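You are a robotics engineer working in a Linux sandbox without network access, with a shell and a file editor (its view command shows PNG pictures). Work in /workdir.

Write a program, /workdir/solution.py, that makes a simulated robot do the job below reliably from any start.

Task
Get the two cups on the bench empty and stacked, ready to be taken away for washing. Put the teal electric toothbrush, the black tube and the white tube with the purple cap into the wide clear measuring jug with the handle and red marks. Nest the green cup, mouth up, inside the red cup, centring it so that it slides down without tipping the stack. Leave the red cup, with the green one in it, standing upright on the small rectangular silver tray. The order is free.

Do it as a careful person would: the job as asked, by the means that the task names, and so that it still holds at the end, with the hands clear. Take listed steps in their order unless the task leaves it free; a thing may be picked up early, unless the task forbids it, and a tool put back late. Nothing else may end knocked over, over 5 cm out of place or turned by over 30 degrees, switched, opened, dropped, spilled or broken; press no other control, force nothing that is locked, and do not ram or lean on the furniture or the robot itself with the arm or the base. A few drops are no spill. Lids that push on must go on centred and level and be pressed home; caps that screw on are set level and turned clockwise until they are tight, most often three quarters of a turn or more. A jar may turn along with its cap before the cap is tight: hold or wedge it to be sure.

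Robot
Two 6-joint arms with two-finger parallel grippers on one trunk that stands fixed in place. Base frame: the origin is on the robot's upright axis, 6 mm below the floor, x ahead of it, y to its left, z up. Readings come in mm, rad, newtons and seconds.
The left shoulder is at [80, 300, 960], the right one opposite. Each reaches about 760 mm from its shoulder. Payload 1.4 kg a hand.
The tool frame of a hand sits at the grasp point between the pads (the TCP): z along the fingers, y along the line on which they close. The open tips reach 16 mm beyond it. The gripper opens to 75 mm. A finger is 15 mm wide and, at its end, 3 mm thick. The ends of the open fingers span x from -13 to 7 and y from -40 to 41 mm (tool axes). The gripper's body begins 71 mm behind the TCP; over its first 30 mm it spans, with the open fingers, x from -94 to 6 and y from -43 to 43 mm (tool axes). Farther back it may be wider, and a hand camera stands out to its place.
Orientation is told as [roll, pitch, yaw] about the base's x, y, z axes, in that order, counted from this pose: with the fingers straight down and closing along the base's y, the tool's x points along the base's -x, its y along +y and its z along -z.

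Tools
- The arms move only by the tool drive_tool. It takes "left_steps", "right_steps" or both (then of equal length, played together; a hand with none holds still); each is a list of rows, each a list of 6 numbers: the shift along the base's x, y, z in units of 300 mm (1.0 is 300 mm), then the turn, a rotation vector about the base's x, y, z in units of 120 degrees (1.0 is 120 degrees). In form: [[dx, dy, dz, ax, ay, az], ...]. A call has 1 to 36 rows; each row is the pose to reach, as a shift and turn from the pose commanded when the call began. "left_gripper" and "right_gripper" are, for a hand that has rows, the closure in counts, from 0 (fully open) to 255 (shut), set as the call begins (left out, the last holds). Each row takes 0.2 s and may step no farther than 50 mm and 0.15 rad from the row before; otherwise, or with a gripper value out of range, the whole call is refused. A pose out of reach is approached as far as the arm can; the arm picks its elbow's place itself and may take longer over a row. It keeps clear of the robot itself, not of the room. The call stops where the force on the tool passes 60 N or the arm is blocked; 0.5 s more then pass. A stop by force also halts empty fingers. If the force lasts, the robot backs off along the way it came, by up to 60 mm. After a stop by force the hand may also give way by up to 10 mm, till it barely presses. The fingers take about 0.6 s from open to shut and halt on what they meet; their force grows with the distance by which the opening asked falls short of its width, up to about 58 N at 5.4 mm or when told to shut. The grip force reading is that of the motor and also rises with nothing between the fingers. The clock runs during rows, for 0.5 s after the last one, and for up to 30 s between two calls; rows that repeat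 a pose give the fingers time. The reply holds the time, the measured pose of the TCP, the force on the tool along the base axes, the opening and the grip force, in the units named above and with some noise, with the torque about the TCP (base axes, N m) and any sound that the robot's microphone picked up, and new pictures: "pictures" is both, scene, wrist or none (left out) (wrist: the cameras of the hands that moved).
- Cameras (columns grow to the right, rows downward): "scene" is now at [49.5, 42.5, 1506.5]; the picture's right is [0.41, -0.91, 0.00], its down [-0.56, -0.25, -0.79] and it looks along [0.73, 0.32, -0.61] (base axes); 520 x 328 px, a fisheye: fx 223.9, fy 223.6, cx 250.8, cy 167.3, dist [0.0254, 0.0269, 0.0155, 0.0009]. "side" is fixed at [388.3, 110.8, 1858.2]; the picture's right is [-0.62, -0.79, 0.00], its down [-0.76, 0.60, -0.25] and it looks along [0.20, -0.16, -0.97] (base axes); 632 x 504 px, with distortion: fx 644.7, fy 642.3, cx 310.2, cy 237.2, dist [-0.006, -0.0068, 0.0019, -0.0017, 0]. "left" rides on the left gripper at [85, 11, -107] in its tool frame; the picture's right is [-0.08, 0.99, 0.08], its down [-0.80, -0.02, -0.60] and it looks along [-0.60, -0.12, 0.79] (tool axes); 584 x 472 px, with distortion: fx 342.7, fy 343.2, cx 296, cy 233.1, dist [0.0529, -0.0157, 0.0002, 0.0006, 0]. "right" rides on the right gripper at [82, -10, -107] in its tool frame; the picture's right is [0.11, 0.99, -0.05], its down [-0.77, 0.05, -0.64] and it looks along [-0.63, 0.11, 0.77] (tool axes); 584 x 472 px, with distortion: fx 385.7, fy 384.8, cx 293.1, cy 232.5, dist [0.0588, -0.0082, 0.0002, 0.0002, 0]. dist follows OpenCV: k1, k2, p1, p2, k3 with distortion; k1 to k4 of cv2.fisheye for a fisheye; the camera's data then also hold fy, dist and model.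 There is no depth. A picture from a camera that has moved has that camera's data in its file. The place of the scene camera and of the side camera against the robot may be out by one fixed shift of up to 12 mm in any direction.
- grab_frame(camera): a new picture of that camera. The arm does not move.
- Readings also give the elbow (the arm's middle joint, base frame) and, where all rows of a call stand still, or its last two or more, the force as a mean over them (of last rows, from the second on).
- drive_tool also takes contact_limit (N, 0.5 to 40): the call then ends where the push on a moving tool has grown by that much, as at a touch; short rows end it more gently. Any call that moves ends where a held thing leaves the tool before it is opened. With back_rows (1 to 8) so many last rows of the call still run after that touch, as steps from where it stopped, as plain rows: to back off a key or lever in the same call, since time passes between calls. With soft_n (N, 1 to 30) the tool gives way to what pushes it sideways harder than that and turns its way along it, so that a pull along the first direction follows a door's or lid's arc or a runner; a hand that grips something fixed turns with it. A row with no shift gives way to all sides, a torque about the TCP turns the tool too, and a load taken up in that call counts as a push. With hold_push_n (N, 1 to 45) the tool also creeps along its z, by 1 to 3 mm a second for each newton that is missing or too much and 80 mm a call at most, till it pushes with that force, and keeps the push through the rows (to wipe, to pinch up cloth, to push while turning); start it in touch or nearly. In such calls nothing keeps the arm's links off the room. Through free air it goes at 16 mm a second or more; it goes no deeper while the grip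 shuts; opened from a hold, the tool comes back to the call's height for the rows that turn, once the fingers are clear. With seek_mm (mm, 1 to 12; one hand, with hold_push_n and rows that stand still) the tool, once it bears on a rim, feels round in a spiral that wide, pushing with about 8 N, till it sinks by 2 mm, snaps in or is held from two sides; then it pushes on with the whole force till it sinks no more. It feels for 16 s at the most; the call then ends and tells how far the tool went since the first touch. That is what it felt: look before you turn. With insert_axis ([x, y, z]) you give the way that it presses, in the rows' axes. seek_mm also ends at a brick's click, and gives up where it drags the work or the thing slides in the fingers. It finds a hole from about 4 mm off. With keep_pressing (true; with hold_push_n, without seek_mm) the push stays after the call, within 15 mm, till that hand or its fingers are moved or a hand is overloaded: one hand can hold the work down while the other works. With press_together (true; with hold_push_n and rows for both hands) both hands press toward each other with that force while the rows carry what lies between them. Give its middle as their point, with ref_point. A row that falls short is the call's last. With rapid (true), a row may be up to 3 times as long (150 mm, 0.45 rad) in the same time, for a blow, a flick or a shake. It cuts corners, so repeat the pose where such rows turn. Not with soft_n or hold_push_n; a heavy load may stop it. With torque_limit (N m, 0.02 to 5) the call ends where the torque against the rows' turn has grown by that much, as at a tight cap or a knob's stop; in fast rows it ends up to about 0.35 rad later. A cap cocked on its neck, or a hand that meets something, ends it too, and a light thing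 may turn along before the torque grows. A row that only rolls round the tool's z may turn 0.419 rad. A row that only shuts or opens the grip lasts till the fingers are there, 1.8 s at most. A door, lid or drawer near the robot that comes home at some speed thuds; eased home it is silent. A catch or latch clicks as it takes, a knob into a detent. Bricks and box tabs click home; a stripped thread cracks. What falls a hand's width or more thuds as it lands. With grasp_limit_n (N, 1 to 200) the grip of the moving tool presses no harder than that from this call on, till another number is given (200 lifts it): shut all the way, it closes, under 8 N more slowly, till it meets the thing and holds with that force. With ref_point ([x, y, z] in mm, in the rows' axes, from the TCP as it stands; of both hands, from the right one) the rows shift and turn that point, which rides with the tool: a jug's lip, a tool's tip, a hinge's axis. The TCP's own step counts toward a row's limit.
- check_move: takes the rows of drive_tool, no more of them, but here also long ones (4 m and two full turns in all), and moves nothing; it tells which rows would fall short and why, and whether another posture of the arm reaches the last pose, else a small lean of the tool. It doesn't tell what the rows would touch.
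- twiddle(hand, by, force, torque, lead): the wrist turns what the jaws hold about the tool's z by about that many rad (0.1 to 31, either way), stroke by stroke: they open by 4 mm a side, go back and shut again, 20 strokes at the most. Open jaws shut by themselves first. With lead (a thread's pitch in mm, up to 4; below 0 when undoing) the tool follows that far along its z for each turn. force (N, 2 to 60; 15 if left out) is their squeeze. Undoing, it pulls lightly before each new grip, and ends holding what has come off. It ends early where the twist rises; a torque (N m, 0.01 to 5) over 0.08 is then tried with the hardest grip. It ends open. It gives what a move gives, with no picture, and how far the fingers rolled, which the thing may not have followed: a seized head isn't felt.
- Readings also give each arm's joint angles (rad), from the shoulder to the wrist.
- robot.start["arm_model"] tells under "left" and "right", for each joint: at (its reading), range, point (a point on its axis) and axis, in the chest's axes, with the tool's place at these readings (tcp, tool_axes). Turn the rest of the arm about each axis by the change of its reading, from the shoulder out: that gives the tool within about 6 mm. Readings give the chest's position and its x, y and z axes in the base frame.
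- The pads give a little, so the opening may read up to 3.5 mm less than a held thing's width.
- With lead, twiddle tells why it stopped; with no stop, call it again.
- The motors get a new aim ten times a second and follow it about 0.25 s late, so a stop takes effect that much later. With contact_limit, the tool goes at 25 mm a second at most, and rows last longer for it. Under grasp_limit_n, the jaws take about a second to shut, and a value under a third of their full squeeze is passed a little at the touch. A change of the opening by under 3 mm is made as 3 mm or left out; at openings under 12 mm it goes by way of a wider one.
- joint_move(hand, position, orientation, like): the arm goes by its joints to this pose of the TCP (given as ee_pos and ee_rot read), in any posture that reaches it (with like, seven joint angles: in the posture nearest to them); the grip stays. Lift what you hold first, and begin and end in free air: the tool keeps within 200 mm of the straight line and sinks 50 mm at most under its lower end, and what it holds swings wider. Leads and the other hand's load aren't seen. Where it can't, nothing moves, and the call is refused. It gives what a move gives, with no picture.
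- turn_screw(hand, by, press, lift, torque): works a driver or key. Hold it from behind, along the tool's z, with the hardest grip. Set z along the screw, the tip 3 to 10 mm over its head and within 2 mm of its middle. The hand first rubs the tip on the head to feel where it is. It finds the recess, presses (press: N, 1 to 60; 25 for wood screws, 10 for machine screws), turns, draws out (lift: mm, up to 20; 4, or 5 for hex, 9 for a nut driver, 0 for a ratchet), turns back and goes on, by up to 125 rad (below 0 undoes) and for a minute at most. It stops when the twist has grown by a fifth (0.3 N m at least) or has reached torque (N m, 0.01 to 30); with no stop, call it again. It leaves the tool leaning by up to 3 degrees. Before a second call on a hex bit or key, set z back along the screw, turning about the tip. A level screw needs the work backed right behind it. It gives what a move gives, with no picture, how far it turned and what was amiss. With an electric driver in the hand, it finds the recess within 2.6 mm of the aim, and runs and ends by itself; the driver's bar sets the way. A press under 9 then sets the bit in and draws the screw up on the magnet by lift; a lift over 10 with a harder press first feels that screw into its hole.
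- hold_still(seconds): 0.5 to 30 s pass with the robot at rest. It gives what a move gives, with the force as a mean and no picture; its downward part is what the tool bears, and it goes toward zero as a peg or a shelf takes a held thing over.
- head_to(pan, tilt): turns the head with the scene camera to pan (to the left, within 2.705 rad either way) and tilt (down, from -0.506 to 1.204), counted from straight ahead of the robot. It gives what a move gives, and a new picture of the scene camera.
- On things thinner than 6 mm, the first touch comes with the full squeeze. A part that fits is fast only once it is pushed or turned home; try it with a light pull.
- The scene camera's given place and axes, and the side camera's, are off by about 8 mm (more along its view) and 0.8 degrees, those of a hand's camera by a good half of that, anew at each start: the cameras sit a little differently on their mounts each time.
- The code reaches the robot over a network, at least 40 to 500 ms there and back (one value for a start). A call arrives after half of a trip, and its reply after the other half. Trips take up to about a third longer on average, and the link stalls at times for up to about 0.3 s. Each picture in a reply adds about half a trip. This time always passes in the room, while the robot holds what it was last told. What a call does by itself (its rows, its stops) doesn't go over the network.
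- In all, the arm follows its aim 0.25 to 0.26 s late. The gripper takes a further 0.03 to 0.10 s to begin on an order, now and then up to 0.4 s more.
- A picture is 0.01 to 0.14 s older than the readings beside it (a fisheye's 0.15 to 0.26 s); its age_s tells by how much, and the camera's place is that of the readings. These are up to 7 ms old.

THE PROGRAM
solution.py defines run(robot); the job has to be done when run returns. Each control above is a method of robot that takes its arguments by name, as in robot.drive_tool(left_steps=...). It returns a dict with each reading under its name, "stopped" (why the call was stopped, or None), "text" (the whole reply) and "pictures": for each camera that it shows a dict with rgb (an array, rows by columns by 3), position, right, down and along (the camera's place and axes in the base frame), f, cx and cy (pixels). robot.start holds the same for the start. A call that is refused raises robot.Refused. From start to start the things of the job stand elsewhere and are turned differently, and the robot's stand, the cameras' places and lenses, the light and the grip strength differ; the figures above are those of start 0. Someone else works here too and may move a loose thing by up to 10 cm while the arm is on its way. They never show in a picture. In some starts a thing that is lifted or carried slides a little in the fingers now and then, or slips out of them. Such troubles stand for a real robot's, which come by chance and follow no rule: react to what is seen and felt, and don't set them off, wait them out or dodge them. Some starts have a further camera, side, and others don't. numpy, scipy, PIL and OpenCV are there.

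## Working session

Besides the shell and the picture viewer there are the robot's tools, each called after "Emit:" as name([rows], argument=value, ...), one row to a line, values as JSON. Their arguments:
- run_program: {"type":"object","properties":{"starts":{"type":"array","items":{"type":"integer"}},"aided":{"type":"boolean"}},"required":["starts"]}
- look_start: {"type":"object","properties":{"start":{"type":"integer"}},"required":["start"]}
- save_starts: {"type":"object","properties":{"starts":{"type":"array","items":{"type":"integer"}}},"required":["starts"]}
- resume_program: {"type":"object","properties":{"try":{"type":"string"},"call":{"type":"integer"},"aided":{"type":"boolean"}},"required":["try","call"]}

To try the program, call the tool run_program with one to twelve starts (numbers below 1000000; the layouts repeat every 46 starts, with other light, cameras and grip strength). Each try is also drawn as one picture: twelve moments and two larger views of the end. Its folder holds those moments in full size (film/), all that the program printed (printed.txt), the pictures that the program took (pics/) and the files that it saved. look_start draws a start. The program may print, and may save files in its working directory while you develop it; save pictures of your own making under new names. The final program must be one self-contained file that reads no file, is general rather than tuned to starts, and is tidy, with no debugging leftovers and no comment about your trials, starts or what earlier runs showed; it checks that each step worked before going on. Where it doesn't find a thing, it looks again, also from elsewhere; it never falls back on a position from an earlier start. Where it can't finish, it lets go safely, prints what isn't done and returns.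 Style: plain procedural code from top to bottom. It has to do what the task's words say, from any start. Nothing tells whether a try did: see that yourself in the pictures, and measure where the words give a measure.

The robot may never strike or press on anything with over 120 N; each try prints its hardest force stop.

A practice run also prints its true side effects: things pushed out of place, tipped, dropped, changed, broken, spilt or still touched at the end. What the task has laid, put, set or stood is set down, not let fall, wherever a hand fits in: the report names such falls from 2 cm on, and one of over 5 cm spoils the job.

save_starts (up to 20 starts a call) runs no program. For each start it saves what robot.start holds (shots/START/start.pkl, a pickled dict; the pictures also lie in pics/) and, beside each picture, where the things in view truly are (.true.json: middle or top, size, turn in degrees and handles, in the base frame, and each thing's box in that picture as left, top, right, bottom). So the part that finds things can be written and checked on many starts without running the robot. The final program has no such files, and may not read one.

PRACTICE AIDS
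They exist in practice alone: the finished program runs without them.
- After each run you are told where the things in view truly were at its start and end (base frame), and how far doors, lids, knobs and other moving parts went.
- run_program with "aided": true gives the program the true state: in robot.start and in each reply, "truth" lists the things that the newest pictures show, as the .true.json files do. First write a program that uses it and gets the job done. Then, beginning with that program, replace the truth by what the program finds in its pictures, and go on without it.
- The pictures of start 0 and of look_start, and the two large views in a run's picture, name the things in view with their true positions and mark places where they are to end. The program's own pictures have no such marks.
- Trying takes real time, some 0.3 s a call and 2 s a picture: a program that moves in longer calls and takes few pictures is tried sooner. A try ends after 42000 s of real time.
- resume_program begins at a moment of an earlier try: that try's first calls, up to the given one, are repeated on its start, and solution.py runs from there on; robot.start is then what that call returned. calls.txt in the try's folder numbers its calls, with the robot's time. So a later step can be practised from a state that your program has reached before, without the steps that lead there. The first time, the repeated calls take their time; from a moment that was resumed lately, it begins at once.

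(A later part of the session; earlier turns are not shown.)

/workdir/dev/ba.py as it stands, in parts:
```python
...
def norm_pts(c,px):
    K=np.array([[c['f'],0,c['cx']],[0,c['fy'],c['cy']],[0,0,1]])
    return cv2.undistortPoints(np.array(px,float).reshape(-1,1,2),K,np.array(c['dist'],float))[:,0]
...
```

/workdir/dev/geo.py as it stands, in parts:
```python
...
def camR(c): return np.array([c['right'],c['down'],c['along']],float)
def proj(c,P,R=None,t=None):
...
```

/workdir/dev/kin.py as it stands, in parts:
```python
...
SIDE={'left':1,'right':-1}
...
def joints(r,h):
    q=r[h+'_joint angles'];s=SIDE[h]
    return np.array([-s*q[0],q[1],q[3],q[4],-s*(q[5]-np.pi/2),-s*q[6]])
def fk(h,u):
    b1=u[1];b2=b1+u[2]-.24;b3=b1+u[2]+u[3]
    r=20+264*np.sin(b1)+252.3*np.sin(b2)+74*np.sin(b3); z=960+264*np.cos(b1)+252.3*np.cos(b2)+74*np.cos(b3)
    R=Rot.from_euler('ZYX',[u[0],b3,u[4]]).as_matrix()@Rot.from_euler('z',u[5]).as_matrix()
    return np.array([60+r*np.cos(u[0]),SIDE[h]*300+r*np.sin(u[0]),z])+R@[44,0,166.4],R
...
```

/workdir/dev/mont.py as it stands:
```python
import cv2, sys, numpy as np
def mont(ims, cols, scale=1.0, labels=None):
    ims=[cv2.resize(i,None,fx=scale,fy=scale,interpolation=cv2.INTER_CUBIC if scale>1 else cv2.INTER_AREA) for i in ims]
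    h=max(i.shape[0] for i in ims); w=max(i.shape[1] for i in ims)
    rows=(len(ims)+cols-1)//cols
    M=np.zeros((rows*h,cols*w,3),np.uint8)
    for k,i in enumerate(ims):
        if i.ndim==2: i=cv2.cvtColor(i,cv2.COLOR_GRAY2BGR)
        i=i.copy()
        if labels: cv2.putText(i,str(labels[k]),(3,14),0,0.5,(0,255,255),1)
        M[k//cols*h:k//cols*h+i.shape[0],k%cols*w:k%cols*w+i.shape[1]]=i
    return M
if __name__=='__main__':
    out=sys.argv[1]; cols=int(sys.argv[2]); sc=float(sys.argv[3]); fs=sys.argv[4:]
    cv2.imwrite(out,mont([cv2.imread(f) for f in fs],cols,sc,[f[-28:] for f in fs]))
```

```bash
cd /workdir && cat > dev/cal0.py <<'E'
import sys,time
from geo import *; from kin import *
from ba import norm_pts
def bent(u,off,lash):
    b3=u[1]+u[2]+u[3]
    return u+off+np.radians([0,.32*np.sin(u[1]),0,.43*np.sin(b3),.5*np.cos(b3)*np.sin(u[4]),0])-np.radians([.14,.03,.01,.02,.045,.03])*lash
def campose(v,x):
    h=v['hand'];p,R=fk(h,v['u']);P,Q=fk(h,bent(v['u'],x[:6],v['lash']))
    return camR(v)@R@Rot.from_rotvec(x[6:9]).as_matrix()@Q.T,P+Q@(R.T@(v['position']-p)+x[9:12])
def views(path):
    L=pickle.load(open(path+'/log.pkl','rb'));V=[];U={h:joints(L[0][1],h) for h in SIDE};lash={h:np.zeros(6) for h in SIDE};gap={}
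    for t,r in L:
        if 'left_joint angles' in r:
            for h in SIDE:
                u=joints(r,h);lash[h]=np.where(abs(u-U[h])>.006,np.sign(u-U[h]),lash[h]);U[h]=u;gap[h]=r[h+'_finger_gap']
        for h,c in r.get('pictures',{}).items():
            V.append(dict(c,hand=h,u=U.get(h),lash=lash.get(h),tag=t[0],U=dict(U),gap=dict(gap),lashes=dict(lash)))
    return V,{t['name']:t for _,r in L for t in r.get('truth',[])}
def calibrate(V):
    sift=cv2.SIFT_create(contrastThreshold=0.02,enable_precise_upscale=True);F=[]
    for c in V:
        k,d=sift.detectAndCompute(cv2.cvtColor(c['rgb'],cv2.COLOR_RGB2GRAY),None)
        n=np.c_[norm_pts(c,[q.pt for q in k]),np.ones(len(k))]
        F.append((n/np.linalg.norm(n,axis=1,keepdims=True),np.sqrt(d/d.sum(1,keepdims=True))))
    I=[];J=[];A=[];B=[]
    for i in range(len(V)):
        for j in range(i):
            S=F[i][1]@F[j][1].T;b=S.argmax(1);n=np.arange(len(b));s1=S[n,b].copy();mut=S.argmax(0)[b]==n;S[n,b]=0;s2=S.max(1)
            ok=mut&((1-s1)<0.6*(1-s2))&(np.linalg.norm(F[i][0]-F[j][0][b],axis=1)>0.006)
            I+=[i]*ok.sum();J+=[j]*ok.sum();A.append(F[i][0][ok]);B.append(F[j][0][b[ok]])
    I=np.array(I);J=np.array(J);A=np.concatenate(A);B=np.concatenate(B)
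    sd=np.tile([.025,.012,.012,.035,.035,.05,.005,.005,.005,3,3,3],2)
    def res(z):
        x=z*sd;R,t=map(np.array,zip(*[campose(v,x[:12] if v['hand']=='left' else x[12:]) for v in V]))
        a=np.einsum('ni,nij->nj',A,R[I]);b=np.einsum('ni,nij->nj',B,R[J]);e=t[I]-t[J];na=np.cross(a,e);nb=np.cross(b,e)
        return (na*b).sum(1)/np.sqrt((na**2+nb**2).sum(1))*400
    z=np.zeros(24)
    for sc in [30,20,12,8,5,3,2,1.5,1,.7,.7,.5,.5,.5,.5,.5,.5]:
        r=res(z);Jm=np.array([(res(z+1e-3*e)-r)/1e-3 for e in np.eye(24)]).T
        w=1/(1+(r/sc)**2)**1.5/max(sc,1)**2
        z-=np.linalg.solve(Jm.T@(Jm*w[:,None])+np.eye(24),Jm.T@(w*r)+z)
    inl=abs(r)<1;hs=np.array([v['hand']=='left' for v in V])
    print('matches',len(r),'inl',inl.sum(),'cross',(inl&(hs[I]!=hs[J])).sum(),'med',np.median(abs(r[abs(r)<3])).round(2),'min/view',(np.bincount(I[inl],minlength=len(V))+np.bincount(J[inl],minlength=len(V))).min())
    x=z*sd;return {'left':x[:12],'right':x[12:]}
RUNS=['runs/006_start0']+[f'runs/005_start{s}' for s in(1,2,3,4,5,7,13,17,24,29,34)]
if __name__=='__main__':
    np.set_printoptions(precision=1,suppress=True,linewidth=180)
    for path in RUNS:
        V,T=views(path);t=time.time();X=calibrate([v for v in V if v['tag']=='survey']);pickle.dump(X,open(path+'/cal.pkl','wb'))
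        print('   ',round(time.time()-t),*[np.r_[np.degrees(x[:9]),x[9:]] for x in X.values()])
E
cat runs/006_start0/printed.txt; python3 dev/cal0.py
```

```text
0 74.8 0.2
64 55.9 0.1
128 37.8 0.0
192 18.8 0.0
230 7.7 0.1
255 0.0 44.7
matches 5540 inl 2270 cross 606 med 0.42 min/view 28
    3 [ 0.2  0.7 -0.3 -0.3  1.7  1.5  0.4  0.   0.   0.5  0.7  1.5] [-0.7  0.7  0.6  0.2 -0.8  4.5  0.2 -0.2 -0.1 -3.9 -3.4  3. ]
matches 7864 inl 3728 cross 1458 med 0.41 min/view 106
    3 [-1.9  0.4  0.7 -4.4 -2.9  2.5 -0.2  0.3 -0.1 -2.8 -4.  -2.6] [-1.   0.1 -0.1 -0.8 -1.2 -3.4  0.   0.3  0.   0.9  0.5  7.9]
matches 6146 inl 2370 cross 749 med 0.42 min/view 103
    3 [ 1.2  1.1 -0.5  1.9  3.3 -0.2 -0.1  0.3 -0.  -8.8 -2.1  7.7] [ 0.2  0.6  0.5  0.5  0.1  0.1  0.3 -0.   0.1  2.7  4.  -1.6]
matches 5998 inl 2676 cross 754 med 0.37 min/view 45
    3 [ 2.4  0.2  0.3  1.   1.7  2.3 -0.2 -0.1  0.  -5.2  2.   2.3] [ 1.   0.2  0.  -3.9 -1.9  1.7 -0.  -0.  -0.1 -1.8 -4.5 -0.8]
matches 6623 inl 2552 cross 830 med 0.45 min/view 80
    3 [ 1.2  0.2  0.   1.6 -0.1  2.2 -0.5  0.1  0.1 -0.2  4.3  8.3] [ 1.   0.4  0.2 -2.  -0.4  5.   0.   0.1 -0.1  1.9 -2.2  0.4]
matches 5387 inl 1929 cross 641 med 0.43 min/view 73
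    2 [-2.2 -0.1  0.2 -1.  -0.1 -0.2 -0.1  0.2 -0.  -0.5 -0.7  5.2] [-3.   0.8  0.5  3.9 -2.   1.4  0.8  0.2 -0.  -5.6 -0.4  3. ]
matches 6043 inl 2437 cross 893 med 0.42 min/view 106
    3 [ 0.6  0.1 -0.9  3.3  1.2  1.4 -0.5  0.7  0.  -1.3  1.2 -3.2] [-0.1  0.2  0.1  1.6 -1.3  2.4 -0.1 -0.4 -0.  -1.8 -0.9  4.8]
matches 5828 inl 2534 cross 859 med 0.51 min/view 74
    3 [ 1.5  1.1 -0.   0.5  0.9  1.   0.7 -0.1 -0.  -5.6 -0.8  3.6] [ 1.6  0.6 -0.2 -3.5  0.6  3.2  0.1  0.4 -0.   6.2 -1.  -8.2]
matches 6771 inl 3169 cross 1072 med 0.38 min/view 115
    3 [ 1.8  1.   0.6  3.4  1.5 -0.5 -0.4 -0.6 -0.1 -1.7 -3.6  2.5] [ 1.2  0.6  0.   0.2 -0.9 -1.1 -0.4 -0.2  0.1  1.   1.9  3.5]
matches 5648 inl 2898 cross 845 med 0.31 min/view 101
    2 [ 1.1  0.6 -0.2  2.1  1.6  1.  -0.1 -0.1  0.  -0.2  1.7 -0.9] [ 0.5  0.2 -0.  -0.1 -0.5  1.4  0.3  0.4 -0.1 -3.4 -4.2  2.4]
matches 5147 inl 1963 cross 627 med 0.45 min/view 91
    3 [-1.9  0.1  0.2  0.9 -2.2  2.  -0.1  0.3  0.1  0.6  3.4  3.3] [-0.4  0.1  1.2  2.6  1.8  0.6 -0.4 -0.  -0.1 -0.5 -2.9 -0.7]
matches 5550 inl 2312 cross 707 med 0.43 min/view 94
    2 [-0.4  0.1  0.3 -1.9  1.4 -1.8 -0.4  0.2  0.1  2.3  5.3 -0.7] [-0.3  0.6 -1.5  2.   1.6 -5.2 -0.4 -0.2  0.2  2.2  8.8 -5.6]
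```

```bash
cd /workdir && cat > /tmp/t.py <<'E'
import sys; sys.path.insert(0,'dev')
from cal0 import *
def rect(v,X,c,z0,w,hh,s=3):
    R,t=campose(v,X[v['hand']]);d=np.r_[(np.array(c)-t)[:2],0];d/=np.linalg.norm(d);e=np.array([d[1],-d[0],0])
    a,b=np.meshgrid(np.arange(-w*s,w*s+1)/s,hh-np.arange((hh+20)*s)/s)
    P=np.r_[c[:2],z0]+a[...,None]*e+b[...,None]*np.array([0,0,1.]);m=proj(v,P,R,t).astype('f4')
    im=cv2.remap(v['rgb'][...,::-1].copy(),m,None,cv2.INTER_CUBIC)
    for k in range(0,hh,10):
        for x in range(-w//10*10,w+1,10): cv2.circle(im,((x+w)*s,(hh-k)*s),1,(255,255,0) if x and k%50 else (255,0,0),-1)
    return im
ims=[]
V,T=views('runs/004_start1');X=pickle.load(open('runs/005_start1/cal.pkl','rb'));V=[v for v in V if v['hand']=='left']
z0=T['red cup']['foot_top_z'][0]
ims+=[rect(V[-2],X,T['rinse mug']['centre'],z0,40,220),rect(V[-2],X,T['red cup']['centre'],z0,45,220)]
V,T=views('runs/004_start2');X=pickle.load(open('runs/005_start2/cal.pkl','rb'));z0=T['red cup']['foot_top_z'][0]
L=[v for v in V if v['hand']=='left'];R=[v for v in V if v['hand']=='right']
ims+=[rect(L[-2],X,T['rinse mug']['centre'],z0,40,220),rect(R[-2],X,T['red cup']['centre'],z0,45,220),rect(R[-2],X,T['hair gel tube']['centre'],z0,30,220)]
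V,T=views('runs/004_start3');X=pickle.load(open('runs/005_start3/cal.pkl','rb'));z0=T['red cup']['foot_top_z'][0]
L=[v for v in V if v['hand']=='left'];R=[v for v in V if v['hand']=='right']
j=T['measuring jug'];y=np.radians(j['yaw']);c=j['centre']-14*np.array([np.cos(y),np.sin(y),0])
ims+=[rect(R[6],X,c,z0,110,220)]
cv2.imwrite('/tmp/a.png',np.hstack(ims))
V,T=views('runs/006_start0');X=pickle.load(open('runs/006_start0/cal.pkl','rb'))
ims=[]
for k,v in enumerate([v for v in V if v['tag']=='gripview'][:4]):
    R,t=campose(v,X['left']);P,Q=fk('right',bent(v['U']['right'],X['right'][:6],v['lashes']['right']));s=2
    a,b=np.meshgrid(np.arange(-190*s,30*s)/s,np.arange(-120*s,120*s)/s)
    q=np.stack([b,0*a+38,a] if k==0 else [0*a+(-0 if Q[1,0]>0 else -80),b,a],-1)
    im=cv2.remap(v['rgb'][...,::-1].copy(),proj(v,P+q@Q.T,R,t).astype('f4'),None,cv2.INTER_CUBIC);im=(255*(im/255)**.6).astype('u1')
    for z in range(-190,30,10):
        for x in range(-120,120,10): cv2.circle(im,((z+190)*s,(x+120)*s),1,(255,255,0) if x%50 and z%50 else (255,0,0),-1)
    ims.append(im);print(Q.T@(t-P))
cv2.imwrite('/tmp/b.png',np.hstack(ims))
E
python3 /tmp/t.py
```

```text
[-39.36292219 454.78117211 -96.18665074]
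[411.14536653  -2.6617544  -97.18875067]
[-499.26978713    4.68086048  -97.2897716 ]
[-499.25951488    5.59139009  -97.2897716 ]
```

View /tmp/a.png

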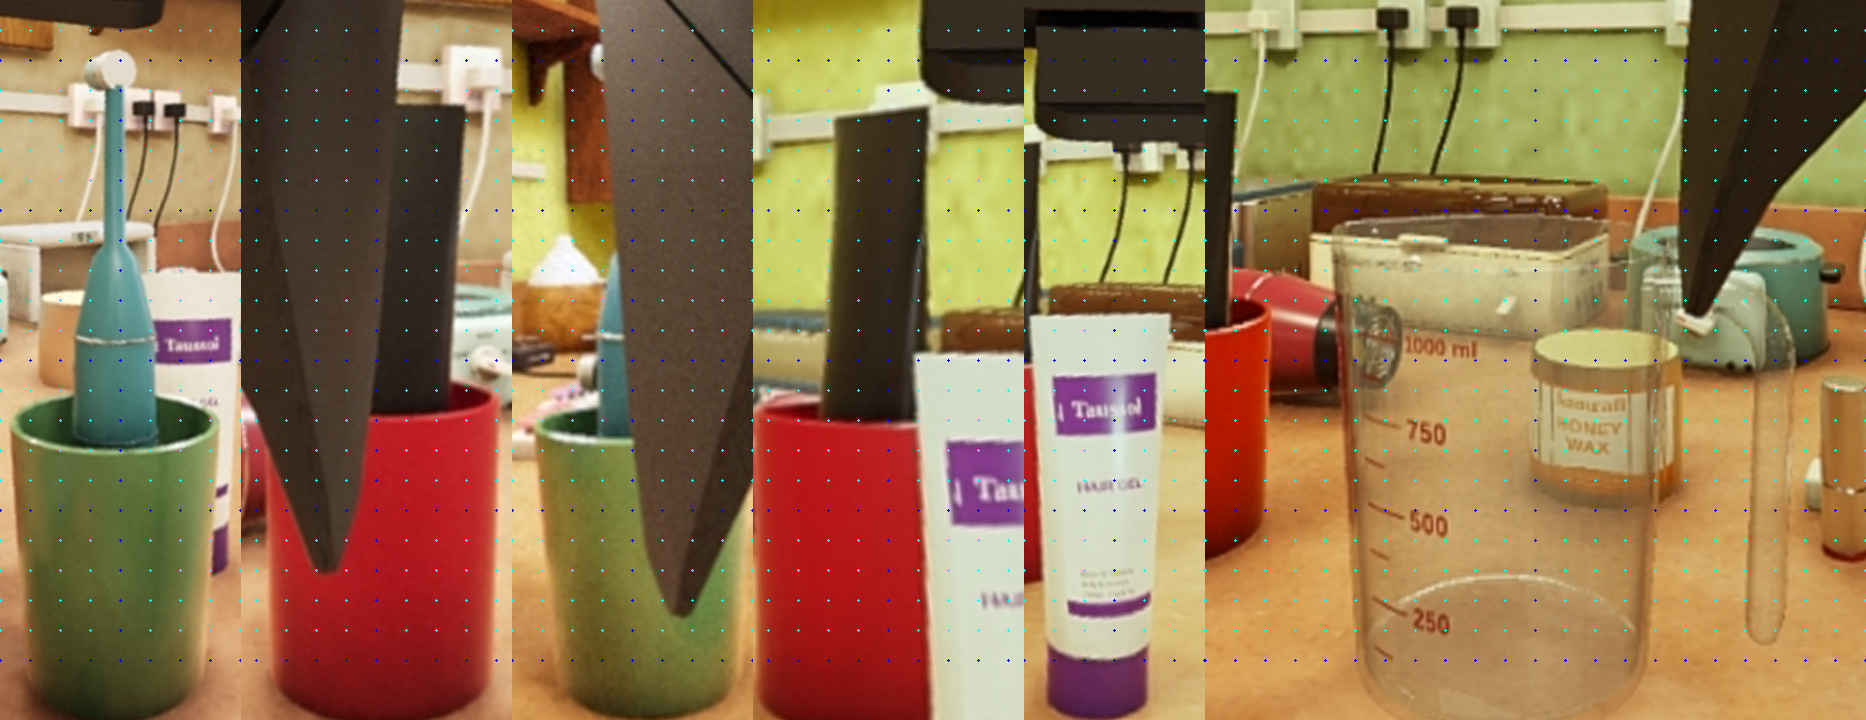

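View /tmp/b.png

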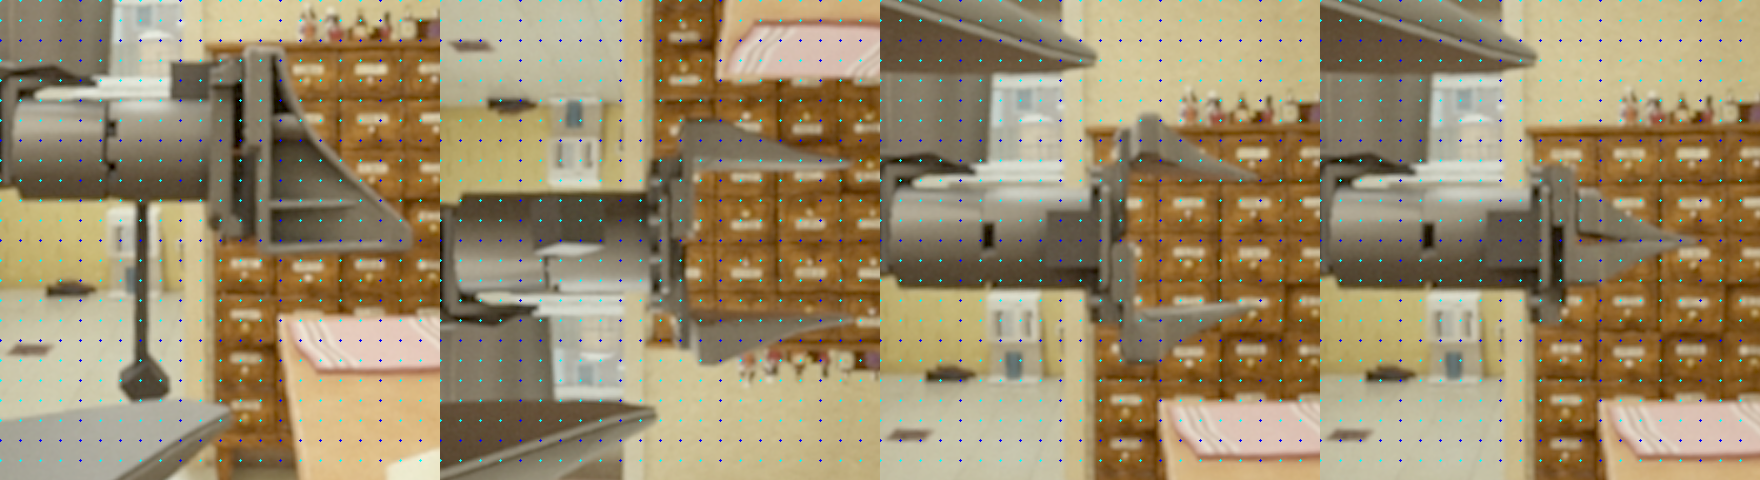

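```bash
cd /workdir
cat > /tmp/t.py <<'E'
import sys; sys.path.insert(0,'dev')
from cal0 import *
N=[('red cup',45),('rinse mug',35),('electric toothbrush',118),('face wash tube',145),('hair gel tube',55),('hair gel tube',8)]
def hsv(c): h,s,v=cv2.cvtColor(np.float32(c)[None,None]/255,cv2.COLOR_RGB2HSV)[0,0];return f'{h:3.0f},{100*s:2.0f},{100*v:2.0f}'
for path in RUNS:
    V,T=views(path);X=pickle.load(open(path+'/cal.pkl','rb'));z0=T['red cup']['foot_top_z'][0]
    for h in SIDE:
        o=[]
        for n,z in N+[('t',0)]:
            C=[]
            for v in V:
                if v['tag']!='survey' or v['hand']!=h: continue
                R,t=campose(v,X[h]);P=np.r_[T[n]['centre'][:2] if n in T else [570,SIDE[h]*200 if h=='right' else 130],z0+z]
                if z==8: P=P+16*(t-P)*[1,1,0]/np.linalg.norm((t-P)[:2])
                x,y=np.int32(proj(v,P,R,t).round())
                if 2<x<580 and 2<y<200: C.append(v['rgb'][y-1:y+2,x-1:x+2].mean((0,1)))
            o.append(hsv(np.median(C,0)) if C else '    -    ')
        print(path[14:].ljust(2),h[0],' | '.join(o))
V,T=views(RUNS[5]);cv2.imwrite('/tmp/a.png',mont([v['rgb'][::-1,::-1,::-1] for v in V if v['tag']=='survey'],6,.55))
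E
python3 /tmp/t.py
```

```text
0  l   9,87,69 |  91,54,50 | 163,41,54 |  35,46,17 |  52,21,84 | 322,59,30 |  41,50,80
0  r  19,67,60 |  97,51,50 | 177,44,56 |  37,40,15 |  50,11,73 | 317,56,30 |  35,62,71
1  l 358,83,75 |  75,44,57 | 174,38,67 |  29,38,24 |  42,10,97 | 324,51,35 |  26,57,80
1  r 357,18,61 |  96,47,53 | 176,40,60 |  48,38,45 |  61,14,83 | 329,52,35 |  37,42,71
2  l   8,60,76 |  74,46,48 | 185,36,76 |  28,46,21 |  41,13,97 | 350, 6,54 |  41,34,97
2  r   4,36,75 |  90,55,57 | 176,41,72 |  34,53,21 |  72,11,88 |  46,26,76 |  41,42,88
3  l   7,88,76 |  71,51,49 |   9,44,40 |  34,58,34 |  23,32,92 | 346,51,36 |  29,66,60
3  r   8,100,77 |  73,59,52 | 171,44,45 |  33,50,14 |  54,18,94 |  15,57,56 |  30,57,96
4  l   1,87,74 |  75,48,52 | 167,33,49 |  20,54,33 |  28,23,86 |  25,33,71 |  30,62,65
4  r   5,92,67 |  76,49,52 | 178,39,48 |  23,46,15 |  29,10,81 | 313,55,32 |  35,47,76
5  l   1,88,51 |  70,61,37 |  30,47,43 |  31,41,59 |  29,49,77 |  29,55,56 |  29,62,74
5  r   6,87,70 |  65,49,35 |  95,18,31 |  31,57,17 | 334,67,54 |  33,32,70 |  33,48,69
7  l   4,88,51 |  77,48,33 | 180,48,42 |  31,28,10 |  64,10,74 | 306,52,19 |  35,43,78
7  r   4,93,56 |  90,44,40 | 189,47,38 |  24,39,10 |  22,14,73 | 319,52,29 |  31,53,66
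13 l  10,100,71 |  80,49,49 | 137, 4,62 |  40,34,22 |  47, 6,84 | 323,44,34 |  42,19,68
13 r  12,99,62 |  72,48,41 | 177,41,57 |  30,42,16 |  44,12,80 | 341,54,28 |  28,47,79
17 l   6,89,70 |  86,53,54 | 166,34,58 |  38,51,20 |  62,21,85 |  45,29,79 |  37,62,65
17 r 358,83,73 |  79,52,58 |  34,52,69 |  41,41,61 |  57,23,81 |  25,29,66 |  38,48,81
24 l 358,87,56 |  90,60,37 | 161,51,47 |  29,40,16 |  42,31,75 |  20,40,38 |  45,23,65
24 r   6,94,64 |  94,56,40 | 173,49,59 |  35,48,11 |  45,24,81 | 326,61,28 |  36,58,79
29 l 359,88,64 |  75,55,41 | 155,36,48 |  27,37,21 |  38,28,84 |  51,50,45 |  25,63,80
29 r 358,71,73 |  80,23,65 | 170,37,57 |  25,35,18 |  43,13,83 |  23,21,65 |  26,50,79
34 l   8,100,53 |  74,58,35 | 177,44,39 |  26,48,12 |  31,24,73 | 334,65,24 |  29,60,72
34 r   8,92,67 |  83,43,43 | 183,42,52 |  22,56,19 |  33,25,88 | 322,60,29 |  27,58,86
```

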